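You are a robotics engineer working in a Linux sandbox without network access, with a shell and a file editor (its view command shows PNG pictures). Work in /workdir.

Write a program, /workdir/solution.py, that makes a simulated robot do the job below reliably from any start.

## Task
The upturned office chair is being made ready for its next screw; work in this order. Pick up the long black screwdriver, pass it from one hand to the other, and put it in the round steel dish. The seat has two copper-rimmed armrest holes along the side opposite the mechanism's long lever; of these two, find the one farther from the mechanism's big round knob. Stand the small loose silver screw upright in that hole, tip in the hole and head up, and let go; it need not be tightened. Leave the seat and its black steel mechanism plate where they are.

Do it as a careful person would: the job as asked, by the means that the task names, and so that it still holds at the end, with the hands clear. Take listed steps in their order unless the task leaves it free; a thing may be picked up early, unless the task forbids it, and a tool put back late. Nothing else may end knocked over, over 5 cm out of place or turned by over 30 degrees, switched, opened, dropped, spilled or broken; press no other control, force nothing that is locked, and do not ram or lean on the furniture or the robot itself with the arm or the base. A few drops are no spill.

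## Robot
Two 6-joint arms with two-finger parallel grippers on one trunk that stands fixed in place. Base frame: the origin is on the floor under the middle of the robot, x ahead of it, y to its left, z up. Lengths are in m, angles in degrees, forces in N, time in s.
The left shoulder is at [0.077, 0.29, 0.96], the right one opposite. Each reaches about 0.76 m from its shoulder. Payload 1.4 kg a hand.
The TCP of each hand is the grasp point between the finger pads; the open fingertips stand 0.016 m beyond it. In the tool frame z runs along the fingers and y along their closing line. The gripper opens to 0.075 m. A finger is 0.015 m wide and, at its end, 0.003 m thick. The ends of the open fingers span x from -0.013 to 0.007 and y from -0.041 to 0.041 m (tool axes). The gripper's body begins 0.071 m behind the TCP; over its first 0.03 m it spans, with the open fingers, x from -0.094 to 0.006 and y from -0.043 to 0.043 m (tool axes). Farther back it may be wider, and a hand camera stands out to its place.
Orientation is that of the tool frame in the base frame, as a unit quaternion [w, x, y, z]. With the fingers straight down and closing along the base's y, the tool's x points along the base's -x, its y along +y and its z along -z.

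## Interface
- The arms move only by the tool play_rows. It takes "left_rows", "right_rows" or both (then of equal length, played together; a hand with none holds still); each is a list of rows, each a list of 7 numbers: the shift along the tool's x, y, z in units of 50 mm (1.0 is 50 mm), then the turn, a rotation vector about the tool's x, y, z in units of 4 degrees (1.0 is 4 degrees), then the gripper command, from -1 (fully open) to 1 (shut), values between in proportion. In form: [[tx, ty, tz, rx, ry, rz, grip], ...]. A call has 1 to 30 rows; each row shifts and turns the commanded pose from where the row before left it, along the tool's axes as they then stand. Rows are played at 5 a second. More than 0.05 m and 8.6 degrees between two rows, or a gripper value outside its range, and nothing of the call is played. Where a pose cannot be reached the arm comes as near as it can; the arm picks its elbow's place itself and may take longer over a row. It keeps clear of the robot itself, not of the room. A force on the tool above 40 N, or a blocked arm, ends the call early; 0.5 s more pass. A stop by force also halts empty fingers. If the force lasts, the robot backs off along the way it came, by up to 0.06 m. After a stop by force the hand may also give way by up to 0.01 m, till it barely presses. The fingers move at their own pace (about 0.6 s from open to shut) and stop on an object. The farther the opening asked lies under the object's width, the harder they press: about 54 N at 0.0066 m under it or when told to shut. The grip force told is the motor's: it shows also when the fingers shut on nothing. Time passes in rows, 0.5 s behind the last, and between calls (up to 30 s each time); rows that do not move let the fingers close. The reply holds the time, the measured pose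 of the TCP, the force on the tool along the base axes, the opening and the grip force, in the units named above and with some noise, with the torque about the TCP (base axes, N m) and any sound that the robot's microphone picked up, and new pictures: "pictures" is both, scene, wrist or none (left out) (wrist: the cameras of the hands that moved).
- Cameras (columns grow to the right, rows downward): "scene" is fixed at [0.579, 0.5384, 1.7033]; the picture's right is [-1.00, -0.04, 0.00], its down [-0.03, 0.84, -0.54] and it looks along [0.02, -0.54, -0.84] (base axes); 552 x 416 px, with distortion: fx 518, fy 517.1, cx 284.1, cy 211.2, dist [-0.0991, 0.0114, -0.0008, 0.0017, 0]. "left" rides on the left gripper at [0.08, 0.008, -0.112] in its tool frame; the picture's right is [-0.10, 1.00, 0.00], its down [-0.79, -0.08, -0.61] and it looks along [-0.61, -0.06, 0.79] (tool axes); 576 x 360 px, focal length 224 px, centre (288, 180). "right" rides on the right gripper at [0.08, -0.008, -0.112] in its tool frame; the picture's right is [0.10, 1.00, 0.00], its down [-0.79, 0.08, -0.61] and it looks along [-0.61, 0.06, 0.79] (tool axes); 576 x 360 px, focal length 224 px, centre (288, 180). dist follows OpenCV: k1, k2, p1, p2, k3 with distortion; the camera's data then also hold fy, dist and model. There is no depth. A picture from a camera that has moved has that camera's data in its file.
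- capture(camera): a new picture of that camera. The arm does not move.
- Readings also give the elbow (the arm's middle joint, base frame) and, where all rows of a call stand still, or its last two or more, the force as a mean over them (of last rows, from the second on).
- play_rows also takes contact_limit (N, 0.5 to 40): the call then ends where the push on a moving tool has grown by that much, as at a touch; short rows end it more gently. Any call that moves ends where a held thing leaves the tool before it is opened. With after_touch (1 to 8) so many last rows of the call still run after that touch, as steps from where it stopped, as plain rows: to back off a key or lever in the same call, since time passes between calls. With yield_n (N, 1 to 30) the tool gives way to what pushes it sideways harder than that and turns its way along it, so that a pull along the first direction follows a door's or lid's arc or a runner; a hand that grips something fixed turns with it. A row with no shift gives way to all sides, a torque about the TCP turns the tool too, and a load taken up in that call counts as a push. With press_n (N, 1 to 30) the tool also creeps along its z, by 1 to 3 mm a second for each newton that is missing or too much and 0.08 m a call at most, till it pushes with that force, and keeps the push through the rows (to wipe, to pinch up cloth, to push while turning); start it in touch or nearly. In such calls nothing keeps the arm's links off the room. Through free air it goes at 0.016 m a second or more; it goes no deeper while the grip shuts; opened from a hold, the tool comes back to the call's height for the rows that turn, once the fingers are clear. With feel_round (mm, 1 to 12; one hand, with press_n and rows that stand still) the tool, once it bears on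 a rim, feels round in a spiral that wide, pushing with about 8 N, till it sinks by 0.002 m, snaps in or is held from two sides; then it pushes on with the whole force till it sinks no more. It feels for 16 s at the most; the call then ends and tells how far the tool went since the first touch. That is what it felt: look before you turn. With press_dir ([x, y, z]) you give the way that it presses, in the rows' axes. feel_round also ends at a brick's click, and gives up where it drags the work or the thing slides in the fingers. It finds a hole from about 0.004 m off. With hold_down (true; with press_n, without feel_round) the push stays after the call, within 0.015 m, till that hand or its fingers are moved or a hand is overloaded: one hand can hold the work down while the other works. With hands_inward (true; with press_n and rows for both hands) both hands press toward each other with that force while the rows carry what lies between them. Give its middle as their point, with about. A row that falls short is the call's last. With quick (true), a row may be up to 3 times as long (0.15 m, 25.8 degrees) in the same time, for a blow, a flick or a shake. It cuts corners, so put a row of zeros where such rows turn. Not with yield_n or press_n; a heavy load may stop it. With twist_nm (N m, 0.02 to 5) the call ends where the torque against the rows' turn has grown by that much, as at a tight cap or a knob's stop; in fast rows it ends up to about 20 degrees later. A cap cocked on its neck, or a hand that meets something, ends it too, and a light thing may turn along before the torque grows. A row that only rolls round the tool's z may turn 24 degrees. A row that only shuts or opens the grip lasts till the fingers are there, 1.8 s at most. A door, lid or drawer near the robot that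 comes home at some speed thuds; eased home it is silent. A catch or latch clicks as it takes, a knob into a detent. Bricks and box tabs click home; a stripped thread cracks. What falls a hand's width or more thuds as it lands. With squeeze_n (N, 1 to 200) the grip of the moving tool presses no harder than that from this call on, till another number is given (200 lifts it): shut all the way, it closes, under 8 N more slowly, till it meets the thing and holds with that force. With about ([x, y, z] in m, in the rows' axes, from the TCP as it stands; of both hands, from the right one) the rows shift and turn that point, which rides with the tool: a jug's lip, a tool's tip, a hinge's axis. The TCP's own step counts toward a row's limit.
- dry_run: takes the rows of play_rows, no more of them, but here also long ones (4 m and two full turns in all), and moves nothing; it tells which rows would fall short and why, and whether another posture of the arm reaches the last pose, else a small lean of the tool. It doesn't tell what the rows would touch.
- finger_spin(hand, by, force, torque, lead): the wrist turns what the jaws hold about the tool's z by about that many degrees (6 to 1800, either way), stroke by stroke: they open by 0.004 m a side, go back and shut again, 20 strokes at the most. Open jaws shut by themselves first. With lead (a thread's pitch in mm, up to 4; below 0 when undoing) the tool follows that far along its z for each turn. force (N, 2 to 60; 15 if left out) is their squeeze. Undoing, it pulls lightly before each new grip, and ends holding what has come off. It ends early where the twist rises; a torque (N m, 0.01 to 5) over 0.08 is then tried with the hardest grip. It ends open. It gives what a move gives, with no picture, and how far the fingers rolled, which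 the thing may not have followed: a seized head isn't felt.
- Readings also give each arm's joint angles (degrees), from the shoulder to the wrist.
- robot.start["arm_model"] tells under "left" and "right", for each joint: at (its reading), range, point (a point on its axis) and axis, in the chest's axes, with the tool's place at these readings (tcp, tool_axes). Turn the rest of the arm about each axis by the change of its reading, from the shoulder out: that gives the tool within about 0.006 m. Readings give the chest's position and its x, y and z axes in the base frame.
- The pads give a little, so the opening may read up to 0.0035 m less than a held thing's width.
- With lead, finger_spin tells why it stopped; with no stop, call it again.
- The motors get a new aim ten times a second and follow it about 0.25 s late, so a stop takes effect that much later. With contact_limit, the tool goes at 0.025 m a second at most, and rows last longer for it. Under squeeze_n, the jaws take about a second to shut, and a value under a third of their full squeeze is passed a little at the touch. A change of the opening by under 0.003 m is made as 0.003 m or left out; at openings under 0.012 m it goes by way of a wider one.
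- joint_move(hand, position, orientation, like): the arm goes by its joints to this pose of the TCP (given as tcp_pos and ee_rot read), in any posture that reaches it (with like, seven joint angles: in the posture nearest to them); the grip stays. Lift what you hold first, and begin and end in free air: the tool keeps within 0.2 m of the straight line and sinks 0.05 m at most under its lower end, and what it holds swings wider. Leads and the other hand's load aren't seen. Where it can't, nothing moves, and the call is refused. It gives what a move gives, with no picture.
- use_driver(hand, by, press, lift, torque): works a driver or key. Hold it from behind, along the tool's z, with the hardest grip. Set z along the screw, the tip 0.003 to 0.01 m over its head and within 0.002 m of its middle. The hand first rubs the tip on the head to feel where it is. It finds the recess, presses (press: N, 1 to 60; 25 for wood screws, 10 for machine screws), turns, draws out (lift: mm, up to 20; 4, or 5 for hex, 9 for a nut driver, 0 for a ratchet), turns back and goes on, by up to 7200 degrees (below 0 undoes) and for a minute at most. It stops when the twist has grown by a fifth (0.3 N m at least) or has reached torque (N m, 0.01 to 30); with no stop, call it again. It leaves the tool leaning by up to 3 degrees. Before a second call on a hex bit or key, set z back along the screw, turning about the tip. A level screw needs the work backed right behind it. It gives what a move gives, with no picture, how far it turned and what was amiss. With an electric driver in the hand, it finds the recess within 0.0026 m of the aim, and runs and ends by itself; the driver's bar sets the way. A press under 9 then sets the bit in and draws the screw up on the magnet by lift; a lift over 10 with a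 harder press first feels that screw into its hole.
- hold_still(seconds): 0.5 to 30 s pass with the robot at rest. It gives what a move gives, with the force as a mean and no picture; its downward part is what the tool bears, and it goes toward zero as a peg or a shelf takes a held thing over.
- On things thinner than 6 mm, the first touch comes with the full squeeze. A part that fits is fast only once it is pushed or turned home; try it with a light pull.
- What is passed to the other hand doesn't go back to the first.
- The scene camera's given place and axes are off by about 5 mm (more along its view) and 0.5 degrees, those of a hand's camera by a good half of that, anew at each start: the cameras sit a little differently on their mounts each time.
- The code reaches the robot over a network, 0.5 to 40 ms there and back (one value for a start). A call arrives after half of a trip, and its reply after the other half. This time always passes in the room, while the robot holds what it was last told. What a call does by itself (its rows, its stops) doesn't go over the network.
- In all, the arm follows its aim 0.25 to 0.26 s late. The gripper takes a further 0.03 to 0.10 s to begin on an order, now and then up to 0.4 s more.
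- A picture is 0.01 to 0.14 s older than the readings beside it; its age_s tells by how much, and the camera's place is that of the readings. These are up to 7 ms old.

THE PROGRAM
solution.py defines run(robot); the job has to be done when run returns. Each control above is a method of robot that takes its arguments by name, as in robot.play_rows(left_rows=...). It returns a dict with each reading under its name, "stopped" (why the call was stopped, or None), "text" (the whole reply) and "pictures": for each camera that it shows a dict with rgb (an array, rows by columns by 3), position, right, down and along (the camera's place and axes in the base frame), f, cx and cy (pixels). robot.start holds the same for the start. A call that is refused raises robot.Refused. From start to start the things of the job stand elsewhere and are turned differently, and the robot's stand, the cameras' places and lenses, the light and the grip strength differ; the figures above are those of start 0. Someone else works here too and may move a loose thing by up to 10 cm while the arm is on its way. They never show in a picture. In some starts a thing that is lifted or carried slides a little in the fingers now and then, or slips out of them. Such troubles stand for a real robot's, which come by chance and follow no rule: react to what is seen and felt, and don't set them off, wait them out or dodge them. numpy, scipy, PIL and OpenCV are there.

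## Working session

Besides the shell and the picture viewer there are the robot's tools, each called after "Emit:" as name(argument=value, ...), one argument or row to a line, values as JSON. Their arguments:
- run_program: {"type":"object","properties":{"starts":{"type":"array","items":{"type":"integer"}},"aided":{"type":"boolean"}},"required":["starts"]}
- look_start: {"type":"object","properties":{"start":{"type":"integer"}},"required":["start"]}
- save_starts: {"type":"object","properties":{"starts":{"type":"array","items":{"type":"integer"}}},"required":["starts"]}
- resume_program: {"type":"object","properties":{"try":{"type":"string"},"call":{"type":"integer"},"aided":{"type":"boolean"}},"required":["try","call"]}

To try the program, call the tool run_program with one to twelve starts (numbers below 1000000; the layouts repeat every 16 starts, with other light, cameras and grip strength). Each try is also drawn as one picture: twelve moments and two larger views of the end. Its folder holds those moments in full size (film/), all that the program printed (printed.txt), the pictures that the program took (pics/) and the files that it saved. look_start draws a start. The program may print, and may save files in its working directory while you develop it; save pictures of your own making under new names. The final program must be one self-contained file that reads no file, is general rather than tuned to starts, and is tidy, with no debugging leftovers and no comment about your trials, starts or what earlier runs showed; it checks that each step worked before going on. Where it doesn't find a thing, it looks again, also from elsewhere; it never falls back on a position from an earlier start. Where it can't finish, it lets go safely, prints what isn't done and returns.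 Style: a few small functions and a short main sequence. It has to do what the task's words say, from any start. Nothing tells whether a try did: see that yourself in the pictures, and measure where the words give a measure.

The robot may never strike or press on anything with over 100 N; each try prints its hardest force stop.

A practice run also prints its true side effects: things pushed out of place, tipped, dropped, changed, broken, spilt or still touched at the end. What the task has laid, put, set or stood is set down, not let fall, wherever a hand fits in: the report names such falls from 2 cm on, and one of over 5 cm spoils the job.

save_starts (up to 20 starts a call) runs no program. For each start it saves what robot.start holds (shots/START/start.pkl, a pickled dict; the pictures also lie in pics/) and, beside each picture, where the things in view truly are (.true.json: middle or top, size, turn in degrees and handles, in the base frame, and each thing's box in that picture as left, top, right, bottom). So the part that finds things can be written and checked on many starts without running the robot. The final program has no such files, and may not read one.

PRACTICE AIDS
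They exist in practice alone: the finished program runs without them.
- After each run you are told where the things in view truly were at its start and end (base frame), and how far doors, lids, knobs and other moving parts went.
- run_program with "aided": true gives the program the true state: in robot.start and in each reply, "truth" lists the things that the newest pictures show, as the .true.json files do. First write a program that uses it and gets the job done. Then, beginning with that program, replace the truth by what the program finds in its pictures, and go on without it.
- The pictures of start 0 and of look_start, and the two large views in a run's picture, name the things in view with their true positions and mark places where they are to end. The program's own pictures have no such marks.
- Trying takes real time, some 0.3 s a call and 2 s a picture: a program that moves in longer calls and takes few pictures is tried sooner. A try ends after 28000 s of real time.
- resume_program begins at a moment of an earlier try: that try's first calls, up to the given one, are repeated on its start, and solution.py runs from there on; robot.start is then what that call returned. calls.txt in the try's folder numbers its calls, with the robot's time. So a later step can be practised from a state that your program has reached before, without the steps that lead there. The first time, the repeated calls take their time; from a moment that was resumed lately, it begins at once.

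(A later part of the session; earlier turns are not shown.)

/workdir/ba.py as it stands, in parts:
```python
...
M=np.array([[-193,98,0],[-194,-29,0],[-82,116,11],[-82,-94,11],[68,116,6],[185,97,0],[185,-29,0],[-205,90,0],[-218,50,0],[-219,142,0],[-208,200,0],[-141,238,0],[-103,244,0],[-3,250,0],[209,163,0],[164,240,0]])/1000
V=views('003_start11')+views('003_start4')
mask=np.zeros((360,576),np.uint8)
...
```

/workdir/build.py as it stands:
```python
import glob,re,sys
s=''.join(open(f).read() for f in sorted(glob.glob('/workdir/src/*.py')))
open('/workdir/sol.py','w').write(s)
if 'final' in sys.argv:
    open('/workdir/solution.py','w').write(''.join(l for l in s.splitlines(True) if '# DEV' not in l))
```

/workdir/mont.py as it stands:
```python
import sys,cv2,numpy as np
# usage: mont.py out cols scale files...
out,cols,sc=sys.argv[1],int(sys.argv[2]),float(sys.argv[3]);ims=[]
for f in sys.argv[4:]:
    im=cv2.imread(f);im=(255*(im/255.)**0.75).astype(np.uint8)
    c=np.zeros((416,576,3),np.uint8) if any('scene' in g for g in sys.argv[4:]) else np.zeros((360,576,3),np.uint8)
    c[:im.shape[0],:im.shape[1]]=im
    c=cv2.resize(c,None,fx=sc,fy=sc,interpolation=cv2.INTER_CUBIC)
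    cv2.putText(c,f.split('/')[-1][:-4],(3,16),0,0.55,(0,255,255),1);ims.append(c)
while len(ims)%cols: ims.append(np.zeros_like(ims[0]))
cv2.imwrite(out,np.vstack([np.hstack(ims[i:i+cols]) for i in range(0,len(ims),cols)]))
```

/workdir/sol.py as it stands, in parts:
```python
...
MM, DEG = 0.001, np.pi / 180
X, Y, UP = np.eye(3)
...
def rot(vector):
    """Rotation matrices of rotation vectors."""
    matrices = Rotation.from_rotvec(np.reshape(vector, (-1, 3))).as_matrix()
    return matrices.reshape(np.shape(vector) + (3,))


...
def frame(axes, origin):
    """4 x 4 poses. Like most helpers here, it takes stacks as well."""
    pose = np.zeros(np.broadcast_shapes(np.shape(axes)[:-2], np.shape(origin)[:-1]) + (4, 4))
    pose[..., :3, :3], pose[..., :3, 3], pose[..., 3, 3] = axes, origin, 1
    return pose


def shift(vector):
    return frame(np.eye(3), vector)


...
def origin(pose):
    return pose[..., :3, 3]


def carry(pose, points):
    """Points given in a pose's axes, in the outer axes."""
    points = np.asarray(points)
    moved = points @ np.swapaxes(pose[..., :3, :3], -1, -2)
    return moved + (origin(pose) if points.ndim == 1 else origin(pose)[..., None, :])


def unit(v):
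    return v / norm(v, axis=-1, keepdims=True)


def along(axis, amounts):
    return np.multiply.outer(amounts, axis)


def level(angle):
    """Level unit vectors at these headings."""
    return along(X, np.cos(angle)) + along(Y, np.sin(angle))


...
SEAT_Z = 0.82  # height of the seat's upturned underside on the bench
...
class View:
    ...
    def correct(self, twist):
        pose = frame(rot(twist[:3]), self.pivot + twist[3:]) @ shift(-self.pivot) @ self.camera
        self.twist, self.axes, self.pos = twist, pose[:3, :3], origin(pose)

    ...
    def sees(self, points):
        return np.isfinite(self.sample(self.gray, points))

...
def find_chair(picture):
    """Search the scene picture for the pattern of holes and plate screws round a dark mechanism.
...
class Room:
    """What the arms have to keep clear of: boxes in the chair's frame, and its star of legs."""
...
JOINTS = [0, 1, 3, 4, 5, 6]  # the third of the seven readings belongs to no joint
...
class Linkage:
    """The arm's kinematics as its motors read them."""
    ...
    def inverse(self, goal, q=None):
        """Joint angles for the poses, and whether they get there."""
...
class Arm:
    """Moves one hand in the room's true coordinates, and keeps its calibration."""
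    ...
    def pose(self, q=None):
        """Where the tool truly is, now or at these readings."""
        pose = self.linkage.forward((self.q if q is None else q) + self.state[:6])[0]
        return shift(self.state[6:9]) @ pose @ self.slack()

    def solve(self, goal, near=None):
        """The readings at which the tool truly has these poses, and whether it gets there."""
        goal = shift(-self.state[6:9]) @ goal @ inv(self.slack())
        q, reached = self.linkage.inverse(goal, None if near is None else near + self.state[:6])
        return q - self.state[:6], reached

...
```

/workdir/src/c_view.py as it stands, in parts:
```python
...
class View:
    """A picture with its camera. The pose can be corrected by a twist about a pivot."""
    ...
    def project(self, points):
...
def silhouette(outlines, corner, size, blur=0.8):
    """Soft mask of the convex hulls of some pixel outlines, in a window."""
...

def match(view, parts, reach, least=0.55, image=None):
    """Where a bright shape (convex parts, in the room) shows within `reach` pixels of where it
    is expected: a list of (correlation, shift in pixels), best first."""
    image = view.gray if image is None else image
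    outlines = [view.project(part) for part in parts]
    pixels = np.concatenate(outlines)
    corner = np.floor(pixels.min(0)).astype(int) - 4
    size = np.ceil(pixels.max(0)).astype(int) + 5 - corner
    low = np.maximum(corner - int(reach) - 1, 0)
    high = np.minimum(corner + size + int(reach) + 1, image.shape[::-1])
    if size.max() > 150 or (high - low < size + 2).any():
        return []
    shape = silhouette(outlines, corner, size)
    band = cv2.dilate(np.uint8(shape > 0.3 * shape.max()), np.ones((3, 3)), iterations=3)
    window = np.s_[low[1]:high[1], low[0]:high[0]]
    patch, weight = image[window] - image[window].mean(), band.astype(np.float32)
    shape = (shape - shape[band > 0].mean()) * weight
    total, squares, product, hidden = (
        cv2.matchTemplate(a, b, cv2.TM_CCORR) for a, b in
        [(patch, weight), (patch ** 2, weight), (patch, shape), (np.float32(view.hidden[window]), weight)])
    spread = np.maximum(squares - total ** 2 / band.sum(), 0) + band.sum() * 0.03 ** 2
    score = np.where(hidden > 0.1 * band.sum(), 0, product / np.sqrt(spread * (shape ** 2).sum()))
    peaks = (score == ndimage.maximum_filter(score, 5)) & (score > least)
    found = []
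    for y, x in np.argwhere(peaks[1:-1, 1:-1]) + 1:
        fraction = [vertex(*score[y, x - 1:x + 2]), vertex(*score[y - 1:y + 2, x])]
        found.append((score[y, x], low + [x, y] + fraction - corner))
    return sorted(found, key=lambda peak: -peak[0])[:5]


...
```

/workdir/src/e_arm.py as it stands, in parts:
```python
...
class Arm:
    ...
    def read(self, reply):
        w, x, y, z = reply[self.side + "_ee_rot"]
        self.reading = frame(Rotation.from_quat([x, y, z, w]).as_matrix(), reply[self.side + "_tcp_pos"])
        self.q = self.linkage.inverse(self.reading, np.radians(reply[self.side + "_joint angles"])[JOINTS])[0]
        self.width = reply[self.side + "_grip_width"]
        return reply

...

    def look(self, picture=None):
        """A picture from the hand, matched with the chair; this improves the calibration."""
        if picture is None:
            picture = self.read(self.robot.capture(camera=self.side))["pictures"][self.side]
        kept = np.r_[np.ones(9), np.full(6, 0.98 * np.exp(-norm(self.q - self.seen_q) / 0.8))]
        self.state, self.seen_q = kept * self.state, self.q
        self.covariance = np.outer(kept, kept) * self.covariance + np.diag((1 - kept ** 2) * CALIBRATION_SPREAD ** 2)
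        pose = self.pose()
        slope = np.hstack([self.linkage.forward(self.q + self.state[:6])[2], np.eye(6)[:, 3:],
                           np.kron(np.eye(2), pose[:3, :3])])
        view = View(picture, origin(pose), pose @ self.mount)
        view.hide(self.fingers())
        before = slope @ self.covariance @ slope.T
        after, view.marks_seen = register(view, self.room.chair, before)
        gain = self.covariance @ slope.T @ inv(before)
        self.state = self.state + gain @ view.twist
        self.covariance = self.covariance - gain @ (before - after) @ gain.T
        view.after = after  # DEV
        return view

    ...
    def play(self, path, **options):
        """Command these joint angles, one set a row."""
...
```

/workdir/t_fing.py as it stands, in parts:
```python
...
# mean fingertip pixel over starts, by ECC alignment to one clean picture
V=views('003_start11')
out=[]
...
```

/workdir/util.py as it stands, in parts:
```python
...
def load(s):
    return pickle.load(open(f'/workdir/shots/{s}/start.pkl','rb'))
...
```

```bash
cd /workdir; sed -i 's|picture = self.read(self.robot.capture(camera=self.side))\["pictures"\]\[self.side\]|picture = self.picture()|' src/e_arm.py; python3 - <<'EOF'
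s=open('/workdir/src/e_arm.py').read()
s=s.replace('''    def look(self, picture=None):''','''    def picture(self):
        return self.play([self.aim_q], pictures="wrist")["pictures"][self.side]

    def look(self, picture=None):''')
open('/workdir/src/e_arm.py','w').write(s)
EOF
python3 build.py
```

```text
(no output)
```

Emit:
run_program(
  starts=[13],
  aided=true,
)

```text
start 13: the program ran to its end; ended at 148 s after 142 calls; force stops 0; side effects: none; picture: runs/008_start13/film.png
truly, at the start (base frame, m): black screwdriver middle [0.701, -0.08, 0.831], turned -84.0 degrees; screw dish middle [0.82, 0.237, 0.772], turned 103.0 degrees; loose screw middle [0.626, -0.073, 0.83], turned -64.0 degrees; chair seat middle [0.843, -0.13, 0.788], turned -90.0 degrees; chair mechanism middle [0.836, -0.119, 0.84], turned -90.0 degrees; castor socket middle [0.488, -0.066, 1.229], turned to -0.0 degrees (shut 0.0, open 360.0)
truly, at the end (base frame, m): black screwdriver middle [0.701, -0.08, 0.831], turned -84.0 degrees; screw dish middle [0.82, 0.237, 0.772], turned 103.0 degrees; loose screw middle [0.626, -0.073, 0.83], turned -64.0 degrees; leverless-side knobless-end armrest nut middle [0.65, -0.032, 0.819], turned -90.0 degrees; chair seat middle [0.843, -0.13, 0.788], turned -90.0 degrees; chair mechanism middle [0.836, -0.119, 0.84], turned -90.0 degrees; leverless-side knobless-end plate screw middle [0.761, -0.014, 0.824], turned 90.0 degrees; tilt housing middle [0.835, -0.138, 0.877], turned to -0.0 degrees (shut 0.0, open 12.0); leverless-side knob-end plate screw middle [0.761, -0.224, 0.824], turned 90.0 degrees; tilt tension knob middle [0.833, -0.197, 0.912], turned to 720.0 degrees (shut 0.0, open 1800.0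); tilt lock middle [0.886, -0.112, 0.852], slid to 0.0 (shut 0.0, open 0.012); lever-side knobless-end plate screw middle [0.911, -0.014, 0.818], turned -91.0 degrees; gas lift middle [0.833, -0.111, 1.113], slid to 0.07 (shut 0.0, open 0.1); star base middle [0.833, -0.111, 1.192], turned to 40.0 degrees (shut 0.0, open 360.0); castor socket middle [0.488, -0.066, 1.229], turned to -0.0 degrees (shut 0.0, open 360.0); height lever middle [1.057, -0.138, 0.852], turned to -0.0 degrees (shut 0.0, open 7.0)
truly, parts that move: castor socket turns from 0 (shut) to 360 (open) degrees: -0 at the start, -0 to -0 on the way, -0 at the end; tilt housing turns from 0 (shut) to 12 (open) degrees: -0 at the start, -0 to -0 on the way, -0 at the end; tilt tension knob turns from 0 (shut) to 1800 (open) degrees: 720 at the start, 720 to 720 on the way, 720 at the end; tilt lock slides from 0 (shut) to 12 (open) mm: 0 at the start, 0 to 0 on the way, 0 at the end; gas lift slides from 0 (shut) to 100 (open) mm: 70 at the start, 70 to 70 on the way, 70 at the end; star base turns from 0 (shut) to 360 (open) degrees: 40 at the start, 40 to 40 on the way, 40 at the end; height lever turns from 0 (shut) to 7 (open) degrees: -0 at the start, -0 to -0 on the way, -0 at the end
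right least 0.167 5.0
left least 0.164 19.0
least 0.051 6
creep [-0.29, -1.04, 1.13, -0.96, 0.1, 0.22]
1 [-0.26, -1.05, 1.14, -0.96, 0.11, 0.23]
2 [-0.25, -1.04, 1.11, -0.95, 0.12, 0.24]
5 [-0.19, -0.96, 1.03, -0.94, 0.12, 0.18]
15 [-0.15, -0.9, 0.99, -0.96, 0.15, 0.21]
J 1 0.1 [-0.1, -0.09, 0.12, 0.18, 0.3, 0.3, 0.25, 0.11, 0.13, 0.1, 0.0, -0.05, -0.05, -0.14, -0.29, -0.26, -0.2, -0.16, -0.06, 0.03]
J 2 0.3 [-0.58, -0.37, -0.05, 0.13, 0.39, 0.74, 0.79, 0.77, 0.6, 0.68, 0.71, 0.25, 0.28, -0.24, -0.38, -0.41, -0.57, -0.43, -0.46, -0.48]
J 3 0.3 [0.69, 0.65, 0.9, 0.98, 1.57, 0.64, 0.42, 0.42, -0.78, -0.36, -0.6, 0.15, -0.63, -0.92, -1.04, -0.9, -0.33, -0.36, 0.13, -0.23]
J 4 0.3 [0.44, 0.39, 0.25, 0.61, 0.89, 1.76, 1.71, 0.53, 0.71, -0.13, -0.14, -0.41, -1.02, -0.66, -1.18, -1.44, -1.5, -1.16, -0.65, -0.09]
J 5 0.2 [-0.01, 0.11, 0.2, 0.18, 0.71, 0.71, 0.7, 0.73, 0.18, 0.21, 0.25, -0.19, -0.21, -0.17, -0.86, -0.91, -0.93, -0.89, -0.39, -0.38]
J 6 0.2 [0.18, 0.29, 0.28, 0.54, 0.65, 0.65, 0.62, 0.51, 0.5, 0.31, 0.31, -0.34, -0.31, -0.2, -0.85, -0.8, -0.71, -0.32, -0.31, -0.31]
```

```bash
cd /workdir; cat > t1.py <<'EOF'
import pickle
from sol import *
np.set_printoptions(precision=2,suppress=True,linewidth=200)
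log,_=pickle.load(open('runs/008_start13/log.pkl','rb'))
st=log[0][2]
k=Linkage(st['arm_model']['right'],st['chest position'])
class F: start=st
a=Arm(F,'right',None); aim=a.aim
for i,(n,kw,o) in enumerate(log):
    if 'right_rows' in kw:
        for r in kw['right_rows']: aim=aim@frame(rot(np.array(r[3:6])*4*DEG),np.array(r[:3])*0.05)
    if 62<=i<=84:
        a.read(o); qa=k.inverse(aim,a.q)[0]
        print(i,(qa/DEG).round(1),np.array(o['right_joint angles'])[JOINTS],((a.q/DEG)-np.array(o['right_joint angles'])[JOINTS]).round(1),((origin(a.reading)-origin(aim))/MM).round(1),np.array(o['right_ft_force']))
print(log[70][2]['text'])
EOF
python3 t1.py; python3 mont.py viz/m.png 3 0.85 $(ls runs/008_start13/pics/0[01]*_{right,left}.png | grep -v 000_ | head -9)
```

```text
62 [23.1 55.  51.2 28.8 90.  -0. ] [23.1 54.6 51.2 29.1 90.   0.1] [ 0.  -0.1  0.3 -0.2  0.   0. ] [-0.8 -0.1  2.8] [1.1 0.4 0.5]
63 [23.1 55.  51.5 28.8 90.  -0. ] [23.1 54.7 51.8 28.5 90.   0.1] [-0.  -0.1  0.1  0.  -0.  -0. ] [ 0.1 -0.3  2. ] [3.  2.5 1.1]
64 [23.1 55.  51.8 28.8 90.  -0. ] [23.1 54.7 51.5 29.3 90.   0.1] [-0.  -0.1  0.3 -0.2  0.   0. ] [-0.5 -0.3  3.4] [-5.7 -2.8 -0.3]
65 [23.1 55.  52.1 28.8 90.  -0. ] [23.1 54.7 52.1 28.7 90.   0.1] [-0.   0.  -0.   0.1 -0.   0. ] [0.5 0.  2.8] [4.1 2.2 2.3]
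66 [23.1 55.  52.4 28.8 90.  -0. ] [23.1 54.8 52.  29.3 90.   0.1] [-0.  -0.   0.2 -0.1  0.   0.1] [-0.  -0.3  2.9] [-8.5 -3.5 -0.9]
67 [23.1 55.  52.7 28.8 90.  -0. ] [23.1 54.8 52.4 29.2 90.   0.1] [-0.  -0.1  0.3 -0.2 -0.   0. ] [-0.3 -0.1  2.5] [-12.1  -5.3  -2. ]
68 [23.1 55.  52.4 28.8 90.  -0. ] [23.1 54.9 51.5 29.5 90.   0.1] [ 0.  -0.2  0.3 -0.3 -0.   0. ] [0.8 1.  5.7] [7.4 3.3 1.9]
69 [23.1 55.  52.1 28.8 90.  -0. ] [23.1 54.9 51.6 29.2 90.   0.1] [ 0.   0.  -0.   0.   0.   0.1] [0.3 0.5 3.1] [-1.5 -0.6  0.9]
70 [23.1 55.  51.8 28.8 90.  -0. ] [23.1 54.9 51.5 29.3 90.   0.1] [-0.  -0.   0.1 -0.  -0.   0.1] [-0.7 -0.2  1.5] [-2.1 -0.9  0. ]
71 [23.1 55.  51.5 28.8 90.  -0. ] [23.1 55.1 50.1 29.9 90.   0.1] [ 0.  -0.2  0.3 -0.2 -0.  -0.1] [0.9 0.8 5.9] [5.8 2.3 1.5]
72 [23.1 55.  51.2 28.8 90.  -0. ] [23.1 55.1 50.5 29.3 90.1  0.1] [ 0.  -0.2  0.3 -0.2 -0.   0. ] [0.2 0.6 2.3] [3.9 2.2 0.7]
73 [23.1 55.  50.9 28.8 90.  -0. ] [23.1 55.1 50.3 29.6 90.   0.1] [ 0.  -0.1  0.3 -0.1  0.   0. ] [-1.  -0.1  1. ] [-7.2 -3.  -1.3]
74 [23.1 55.  50.6 28.8 90.  -0. ] [23.1 55.1 50.8 28.5 90.   0.1] [-0.  -0.2  0.5 -0.4  0.   0.1] [-0.1 -0.2 -2.2] [4.5 2.1 1.4]
75 [23.1 55.  50.3 28.8 90.  -0. ] [23.1 55.1 50.6 28.9 90.   0.1] [-0.   0.  -0.1  0.1  0.  -0. ] [-1.3 -0.8 -3.5] [-5.1 -2.3 -1.2]
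76 [23.1 55.  50.  28.8 90.  -0. ] [23.1 55.  50.3 28.9 90.   0.1] [-0.   0.  -0.   0.2 -0.   0. ] [-1.5 -1.  -2.9] [-5.2 -2.1 -2.3]
77 [23.1 55.  49.7 28.8 90.  -0. ] [23.1 55.  50.  29.  90.   0.1] [-0.  -0.1  0.1 -0.1  0.1  0. ] [-1.6 -0.9 -2.9] [ 1.4  0.7 -0.4]
78 [23.1 55.  50.  28.8 90.  -0. ] [23.1 55.1 50.2 28.9 90.   0.1] [ 0.  -0.   0.1  0.   0.  -0. ] [-1.4 -0.2 -3. ] [-10.6  -3.9  -0.9]
79 [23.1 55.  50.3 28.8 90.  -0. ] [23.1 55.1 50.6 28.5 90.   0.1] [-0.1 -0.2  0.2 -0.2  0.  -0. ] [ 0.1 -0.6 -2.1] [5.5 3.2 0.9]
80 [23.1 55.  50.6 28.8 90.  -0. ] [23.1 55.1 50.7 28.4 90.   0.1] [-0.  -0.1  0.1  0.1  0.   0.1] [ 0.3  0.1 -1.3] [8.9 4.2 1.6]
81 [23.1 55.  50.9 28.8 90.  -0. ] [23.1 55.1 51.1 28.4 90.   0.1] [ 0.  -0.1  0.2 -0.1  0.1 -0. ] [ 0.2  0.2 -1.7] [ 2.2  0.9 -0.9]
82 [23.1 55.  51.2 28.8 90.  -0. ] [23.1 55.1 50.7 29.5 90.   0.1] [-0.  -0.1  0.2 -0.2  0.1  0. ] [-0.7 -0.4  0.4] [-6.6 -3.8 -1.1]
83 [23.1 55.  51.2 29.1 90.  -0. ] [23.1 55.1 50.8 29.4 90.1  0.1] [ 0.  -0.1  0.2 -0.1 -0.   0. ] [0.2 0.2 1. ] [10.1  4.1  1.2]
84 [23.1 55.  51.2 29.4 90.  -0. ] [23.1 55.2 51.3 29.3 90.   0.1] [ 0.  -0.1  0.2 -0.1  0.1  0. ] [-0.4 -0.3 -2.4] [-8.6 -3.8 -1.3]
t: 94.7
left_tcp_pos: [0.4297, 0.45, 0.9289]
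left_ee_rot: [0.558, -0.176, 0.801, 0.123]
left_ft_force: [1.1, 0.6, -0.8]
left_ft_torque: [-0.02, 0.03, -0.04]
left_grip_width: 0.075
left_grasp_force: 0.0
left_joint angles: [-20.6, -3.8, 0.0, 149.9, -35.8, 94.0, 1.5]
left_elbow: [0.0632, 0.301, 1.2229]
right_tcp_pos: [0.6342, -0.0551, 0.8974]
right_ee_rot: [0.369, -0.184, 0.908, 0.076]
right_ft_force: [-2.1, -0.9, 0.0]
right_ft_torque: [-0.02, -0.04, 0.04]
right_grip_width: 0.075
right_grasp_force: 0.1
right_joint angles: [23.1, 54.9, 0.0, 51.5, 29.3, 90.0, 0.1]
right_elbow: [0.2772, -0.2069, 1.112]
right joints allow a turn about the tool's z of: [120.0, -120.0]
chest position: [0.0002, 0.0001, 0.96]
chest axes: [[1.0, 0.0, 0.0], [0.0, 1.0, 0.0], [0.0, 0.0, 1.0]]
```

View /workdir/viz/m.png

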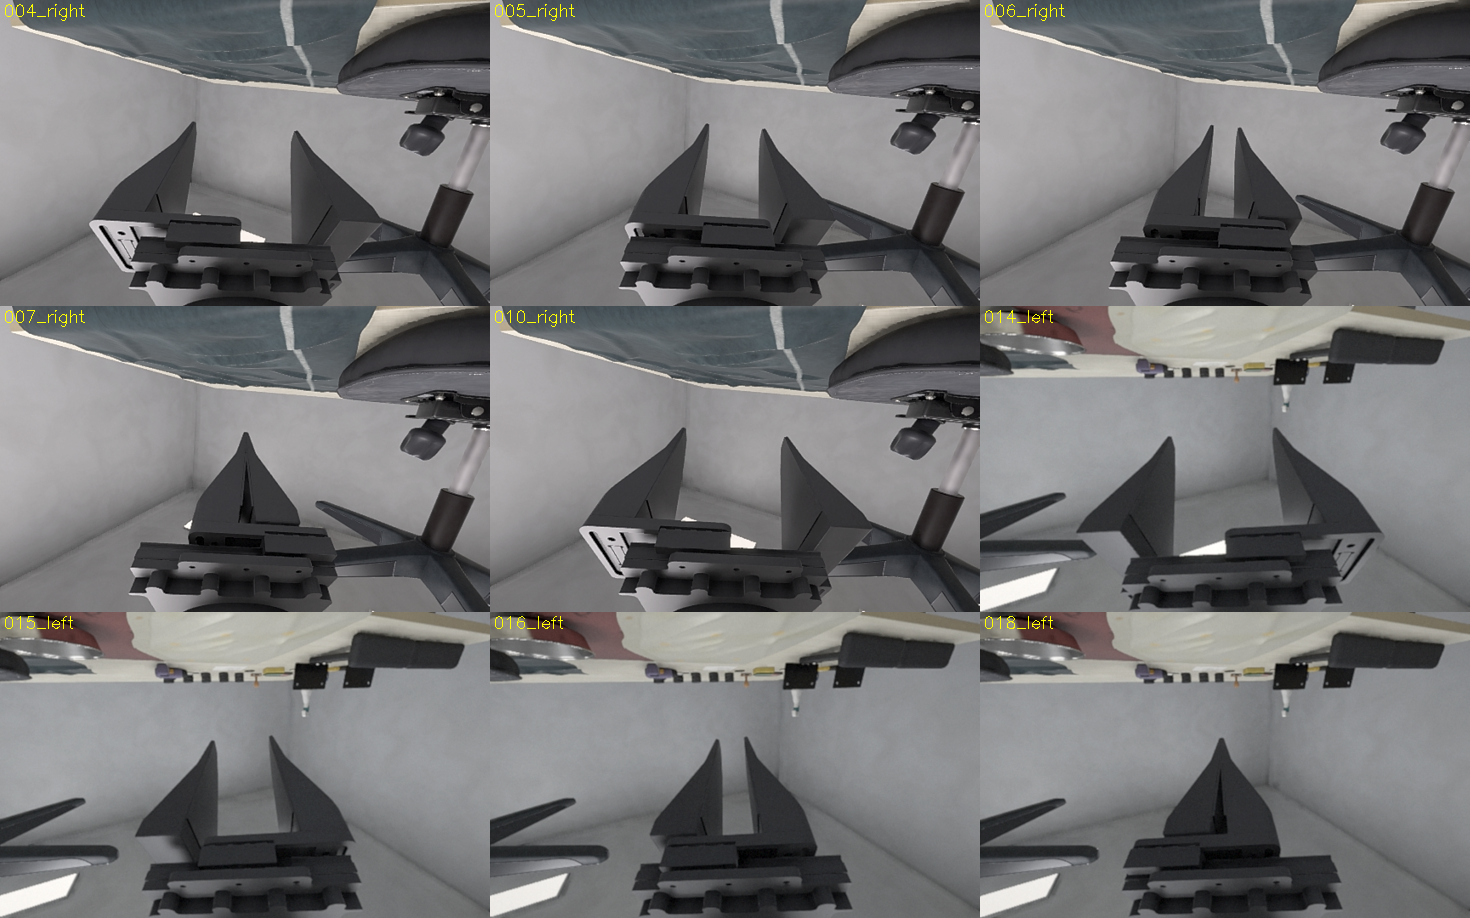

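```bash
cd /workdir; python3 - <<'EOF'
s=open('/workdir/src/c_view.py').read()
s=s.replace('''def match(view, parts, reach, least=0.55, image=None):
    """Where a bright shape (convex parts, in the room) shows within `reach` pixels of where it
    is expected: a list of (correlation, shift in pixels), best first."""
    image = view.gray if image is None else image
    outlines = [view.project(part) for part in parts]
    pixels = np.concatenate(outlines)
''','''def match(view, parts, reach, least=0.55, tone=1, crop=None):
    """Where a bright (tone 1) or dark (-1) shape of convex parts, cropped to some points, shows
    within `reach` pixels of where it is expected: (correlation, shift in pixels), best first."""
    image = tone * view.gray
    outlines = [view.project(part) for part in parts]
    pixels = np.concatenate(outlines) if crop is None else view.project(crop)
''')
open('/workdir/src/c_view.py','w').write(s)
EOF
python3 build.py; cat > t2.py <<'EOF'
import pickle
from sol import *
from scipy.optimize import minimize
np.set_printoptions(precision=2,suppress=True,linewidth=200)
log,_=pickle.load(open('runs/008_start13/log.pkl','rb'))
st=log[0][2]
class F: start=st
A={h:Arm(F,h,None) for h in ('left','right')}
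V=[]
for n,kw,o in log[1:16]:
    for h in A:
        if h in o.get('pictures',{}):
            w=o[h+'_grip_width']; print(h,w,origin(A[h].mount)/MM)
            if w>0.01: V.append((h,w,o['pictures'][h]))
def model(p):
    return MM*np.array([[4,0,15.5],[p[0],0,15.5],[p[1],0,8],[p[2],0,-20],[10,0,-20],[7,0,5],[3,p[3],15],[-3,p[3],15],[8,p[4],-20]])
def cost(p,show=False):
    tot=0;ims=[]
    for h,w,pic in V:
        d=p[5:8] if h=='left' else p[8:11]
        v=View(pic,np.zeros(3),shift(d*MM)@A[h].mount)
        for s in (-1,1):
            P=(model(p)+Y*w/2)*[1,s,1]
            px=v.project(P); c=v.project(MM*np.array([[0,s*w/2/MM,16],[-12,s*w/2/MM,0],[8,s*(w/2/MM+5),-3]]))
            if (h,w,s) not in W: W[h,w,s]=(np.floor(c.min(0)).astype(int)-7,np.ceil(c.max(0)-c.min(0)).astype(int)+[14,10])
            co,sz=W[h,w,s]
            sh=silhouette([px],co,sz); g=pic['rgb'].mean(2)[co[1]:co[1]+sz[1],co[0]:co[0]+sz[0]]
            tot+=np.corrcoef(sh.ravel(),g.ravel())[0,1]
            if show:
                im=cv2.resize(pic['rgb'][co[1]:co[1]+32,co[0]:co[0]+26],None,fx=8,fy=8,interpolation=cv2.INTER_CUBIC)
                cv2.polylines(im,[cv2.convexHull(np.int32((px-co+.5)*8))],True,(255,255,0),1); ims.append(im)
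    if show: cv2.imwrite('viz/a.png',np.vstack([np.hstack(ims[:6]),np.hstack(ims[6:12])])[:,:,::-1])
    return tot/len(V)/2
W={}
p=np.array([-4,-10,-28,2,9,0,0,0,0,0,0.])
r=minimize(cost,p,method='Powell',options=dict(xtol=0.05,ftol=1e-5,maxfev=1500)); print(r.x,r.fun)
r=minimize(cost,r.x,method='Nelder-Mead',options=dict(maxfev=1200,initial_simplex=r.x+np.r_[np.zeros((1,11)),np.eye(11)*0.7])); print(r.x,r.fun); cost(r.x,True)
EOF
time python3 t2.py
```

```text
right 0.075 [  80.06   -8.45 -111.84]
right 0.04 [  80.06   -8.45 -111.84]
right 0.018 [  80.06   -8.45 -111.84]
right 0.0 [  80.06   -8.45 -111.84]
right 0.075 [  80.06   -8.45 -111.84]
left 0.075 [  81.02    7.53 -110.88]
left 0.04 [  81.02    7.53 -110.88]
left 0.018 [  81.02    7.53 -110.88]
left 0.0 [  81.02    7.53 -110.88]
[ 13.78  -6.93 -28.53   5.13  10.23  -1.64   1.45   4.2    1.47   0.55   0.66] -0.9789565350556961
[ 13.78  -6.92 -28.52   5.13  10.23  -1.64   1.45   4.2    1.47   0.55   0.66] -0.9790024327270653
real	1m25.312s
user	1m23.727s
sys	0m1.562s
```

View /workdir/viz/a.png

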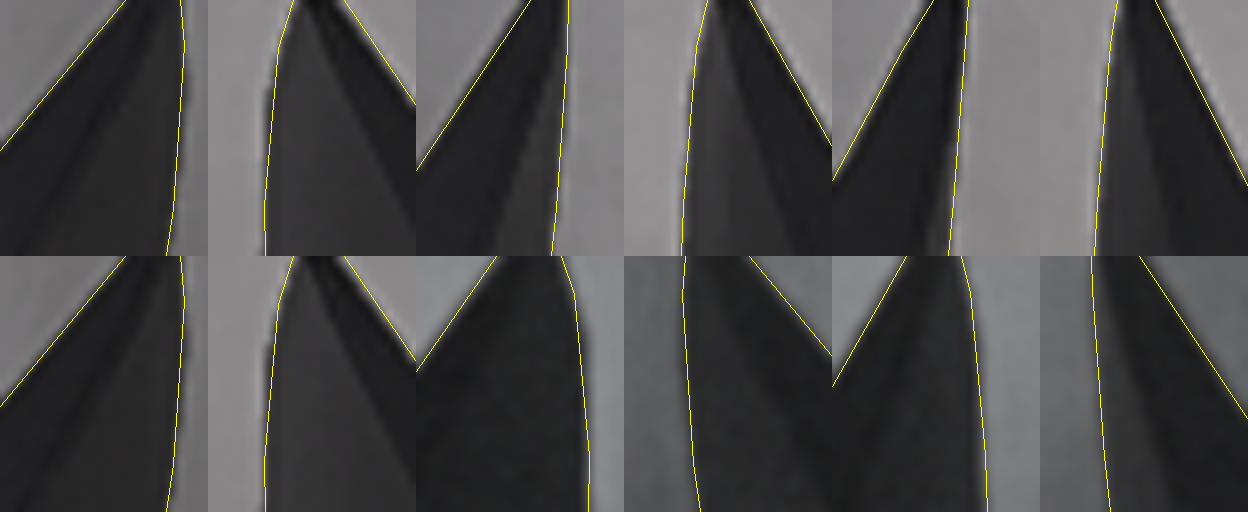

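```bash
cd /workdir; cat > t2.py <<'EOF'
import pickle
from sol import *
from scipy.optimize import least_squares
np.set_printoptions(precision=2,suppress=True,linewidth=200)
log,_=pickle.load(open('runs/008_start13/log.pkl','rb'))
st=log[0][2]
class F: start=st
A={h:Arm(F,h,None) for h in ('left','right')}
V=[]
for n,kw,o in log[1:16]:
    for h in A:
        if h in o.get('pictures',{}):
            w=o[h+'_grip_width']
            if w>0.01: V.append((h,w,View(o['pictures'][h],np.zeros(3)),o['pictures'][h]))
def model(p):
    return MM*np.array([[3,0,16],[-3,0,16],[p[0],0,8],[p[1],0,-20],[10,0,-20],[6,0,8],[3,p[2],15.5],[-3,p[2],15.5],[8,p[3],-20]])
def cost(p,show=False):
    R=[];ims=[]
    for h,w,v,pic in V:
        d=p[4:7] if h=='left' else p[7:10]
        v.camera=shift(d*MM)@A[h].mount; v.correct(np.zeros(6))
        for s in (-1,1):
            P=(model(p)+Y*w/2)*[1,s,1]
            px=v.project(P)
            if (h,w,s) not in W: W[h,w,s]=(np.int32(px[0]-[20+6*s*-1,9]),np.array([40,32]))
            co,sz=W[h,w,s]
            if w<0.02: co,sz=np.int32([co[0]+8+(s>0)*4-(s<0)*4,co[1]]),np.array([24,32])
            sh=silhouette([px],co,sz).ravel(); g=pic['rgb'].mean(2)[co[1]:co[1]+sz[1],co[0]:co[0]+sz[0]].ravel()
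            sh=sh-sh.mean(); g=g-g.mean(); R.append(sh/norm(sh)+g/norm(g))
            if show:
                im=cv2.resize(pic['rgb'][co[1]:co[1]+32,co[0]:co[0]+32],None,fx=7,fy=7,interpolation=cv2.INTER_CUBIC)
                cv2.polylines(im,[cv2.convexHull(np.int32((px-co+.5)*7))],True,(255,255,0),1); ims.append(im)
    if show: cv2.imwrite('viz/a.png',np.vstack([np.hstack(ims[:6]),np.hstack(ims[8:14])])[:,:,::-1])
    return np.concatenate(R)
W={}
p=np.array([-9,-28,2,10,-3,0,0,-3,0,0.])
def jac(p): return np.stack([(cost(p+e*0.3)-cost(p-e*0.3))/0.6 for e in np.eye(len(p))],1)
for it in range(7):
    r=cost(p); J=jac(p); p=p-np.linalg.solve(J.T@J+1e-4*np.eye(len(p)),J.T@r); print(p,(r**2).sum()/len(V)/4)
cost(p,True)
EOF
time python3 t2.py
```

```text
[-11.36 -28.     2.97   8.47  -4.26   0.65   1.36  -3.83   0.44   1.26] 0.19536283981792252
[-12.07 -27.12   3.38   7.13  -5.91   1.13   2.58  -4.09   0.52   0.77] 0.11064530472932303
[-12.8  -27.9    3.13   6.64  -7.62   1.39   4.15  -4.69   0.58   1.19] 0.054295250578267465
[-13.71 -25.07   3.06   6.39  -8.11   1.35   4.34  -4.76   0.55   0.81] 0.035567013086879117
[-12.76 -22.08   3.05   6.45  -8.02   1.35   3.97  -4.69   0.56   0.72] 0.03401480882180214
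[-13.21 -19.49   3.05   6.46  -8.04   1.35   3.96  -4.65   0.56   0.63] 0.03392593720970222
[-11.98 -17.18   3.11   6.45  -8.03   1.35   4.02  -4.6    0.56   0.51] 0.03431199282676416
real	0m8.060s
user	0m8.089s
sys	0m0.080s
```

View /workdir/viz/a.png

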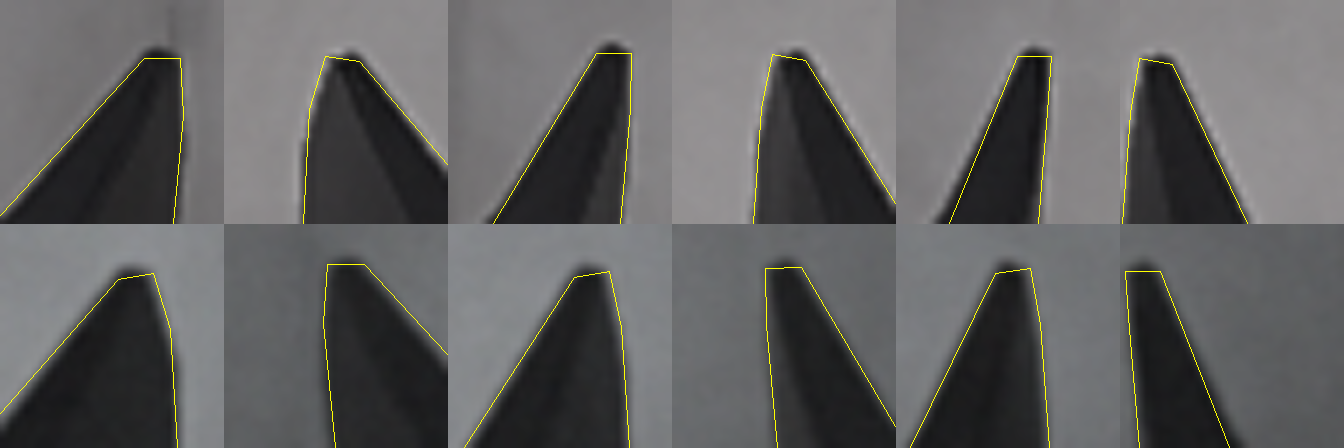

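```bash
cd /workdir; cat > views.py <<'EOF'
import pickle
from sol import *
np.set_printoptions(precision=2,suppress=True,linewidth=200)
def old(run):
    L=pickle.load(open(f'runs/{run}/log.pkl','rb'))
    class r: start=L[0]['o']
    chair,tw=find_chair(r.start['pictures']['scene']); room=Room(chair); A={h:Arm(r,h,room) for h in ('left','right')}
    V=[]
    for i,e in enumerate(L[1:]):
        o=e['o']; h=e['h']
        if h in o.get('pictures',{}):
            A[h].read(o); v=A[h].look(o['pictures'][h]); v.side=h; V.append(v)
    T={t['name']:t for e in L for t in e['o'].get('truth',[])}
    c=np.array(T['chair seat']['centre']); c[2]=SEAT_Z
    rel={k:carry(chair.pose,np.array(t['centre'])-c) for k,t in T.items()}
    return chair,V,rel
def show(v,gamma=0.6): return (255*(v.rgb/255)**gamma).astype(np.uint8)
def rectify(v,c,u,w,us,ws,gamma=0.6):
    P=c+along(u,us)[None]+along(w,ws)[:,None]; uv=v.project(P).astype(np.float32)
    return cv2.remap(show(v,gamma),uv[...,0],uv[...,1],cv2.INTER_CUBIC)
EOF
cat > t3.py <<'EOF'
from views import *
ims=[];S=[]
for run in ('003_start4','003_start11'):
    chair,V,rel=old(run)
    c=rel['black screwdriver']; u=chair.pose[:3,:3]@(level(96*DEG)*np.cos(5*DEG)-UP*np.sin(5*DEG))
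    for k in (3,6,9,12):
        v=V[k]; w=unit(np.cross(u,c-v.pos)); w*=np.sign(w[2]+1e-9)*-1
        im=rectify(v,c,u,w,np.arange(-0.103,0.103,0.00025),np.arange(-0.022,0.022,0.00025))
        for s in range(0,200,10): cv2.line(im,(40+s*4,84),(40+s*4,92),(255,255,0) if s%50 else (255,0,0),1)
        for r in (-15,15): cv2.line(im,(0,88+r*4),(30,88+r*4),(255,255,0),1)
        ims.append(im)
    c=rel['loose screw']
    for v in sorted([v for v in V if v.sees(c[None])[0] and v.marks_seen],key=lambda v:norm(v.pos-c))[:5]:
        d=unit(c-v.pos); u=unit(np.cross(d,UP)); 
        im=rectify(v,c,u,np.cross(d,u),np.arange(-0.0164,0.0164,0.0001)[:328],np.arange(-0.016,0.016,0.0001),0.8)
        for z in (0,14,21): cv2.circle(im,(164,int(160+np.cross(d,u)[2]*(z-10)*10)),2,(255,0,0),-1)
        cv2.putText(im,'%.0f mm %.0f deg'%(norm(c-v.pos)/MM,np.arcsin(-d[2])/DEG),(2,14),0,0.5,(255,255,0)); S.append(im)
a=np.hstack([np.vstack(ims[:4]),np.vstack(ims[4:])]); b=np.vstack([np.hstack(S[:5]),np.hstack(S[5:])])
cv2.imwrite('viz/a.png',np.vstack([a[:,:1640],b])[:,:,::-1])
EOF
python3 t3.py
```

```text
(no output)
```

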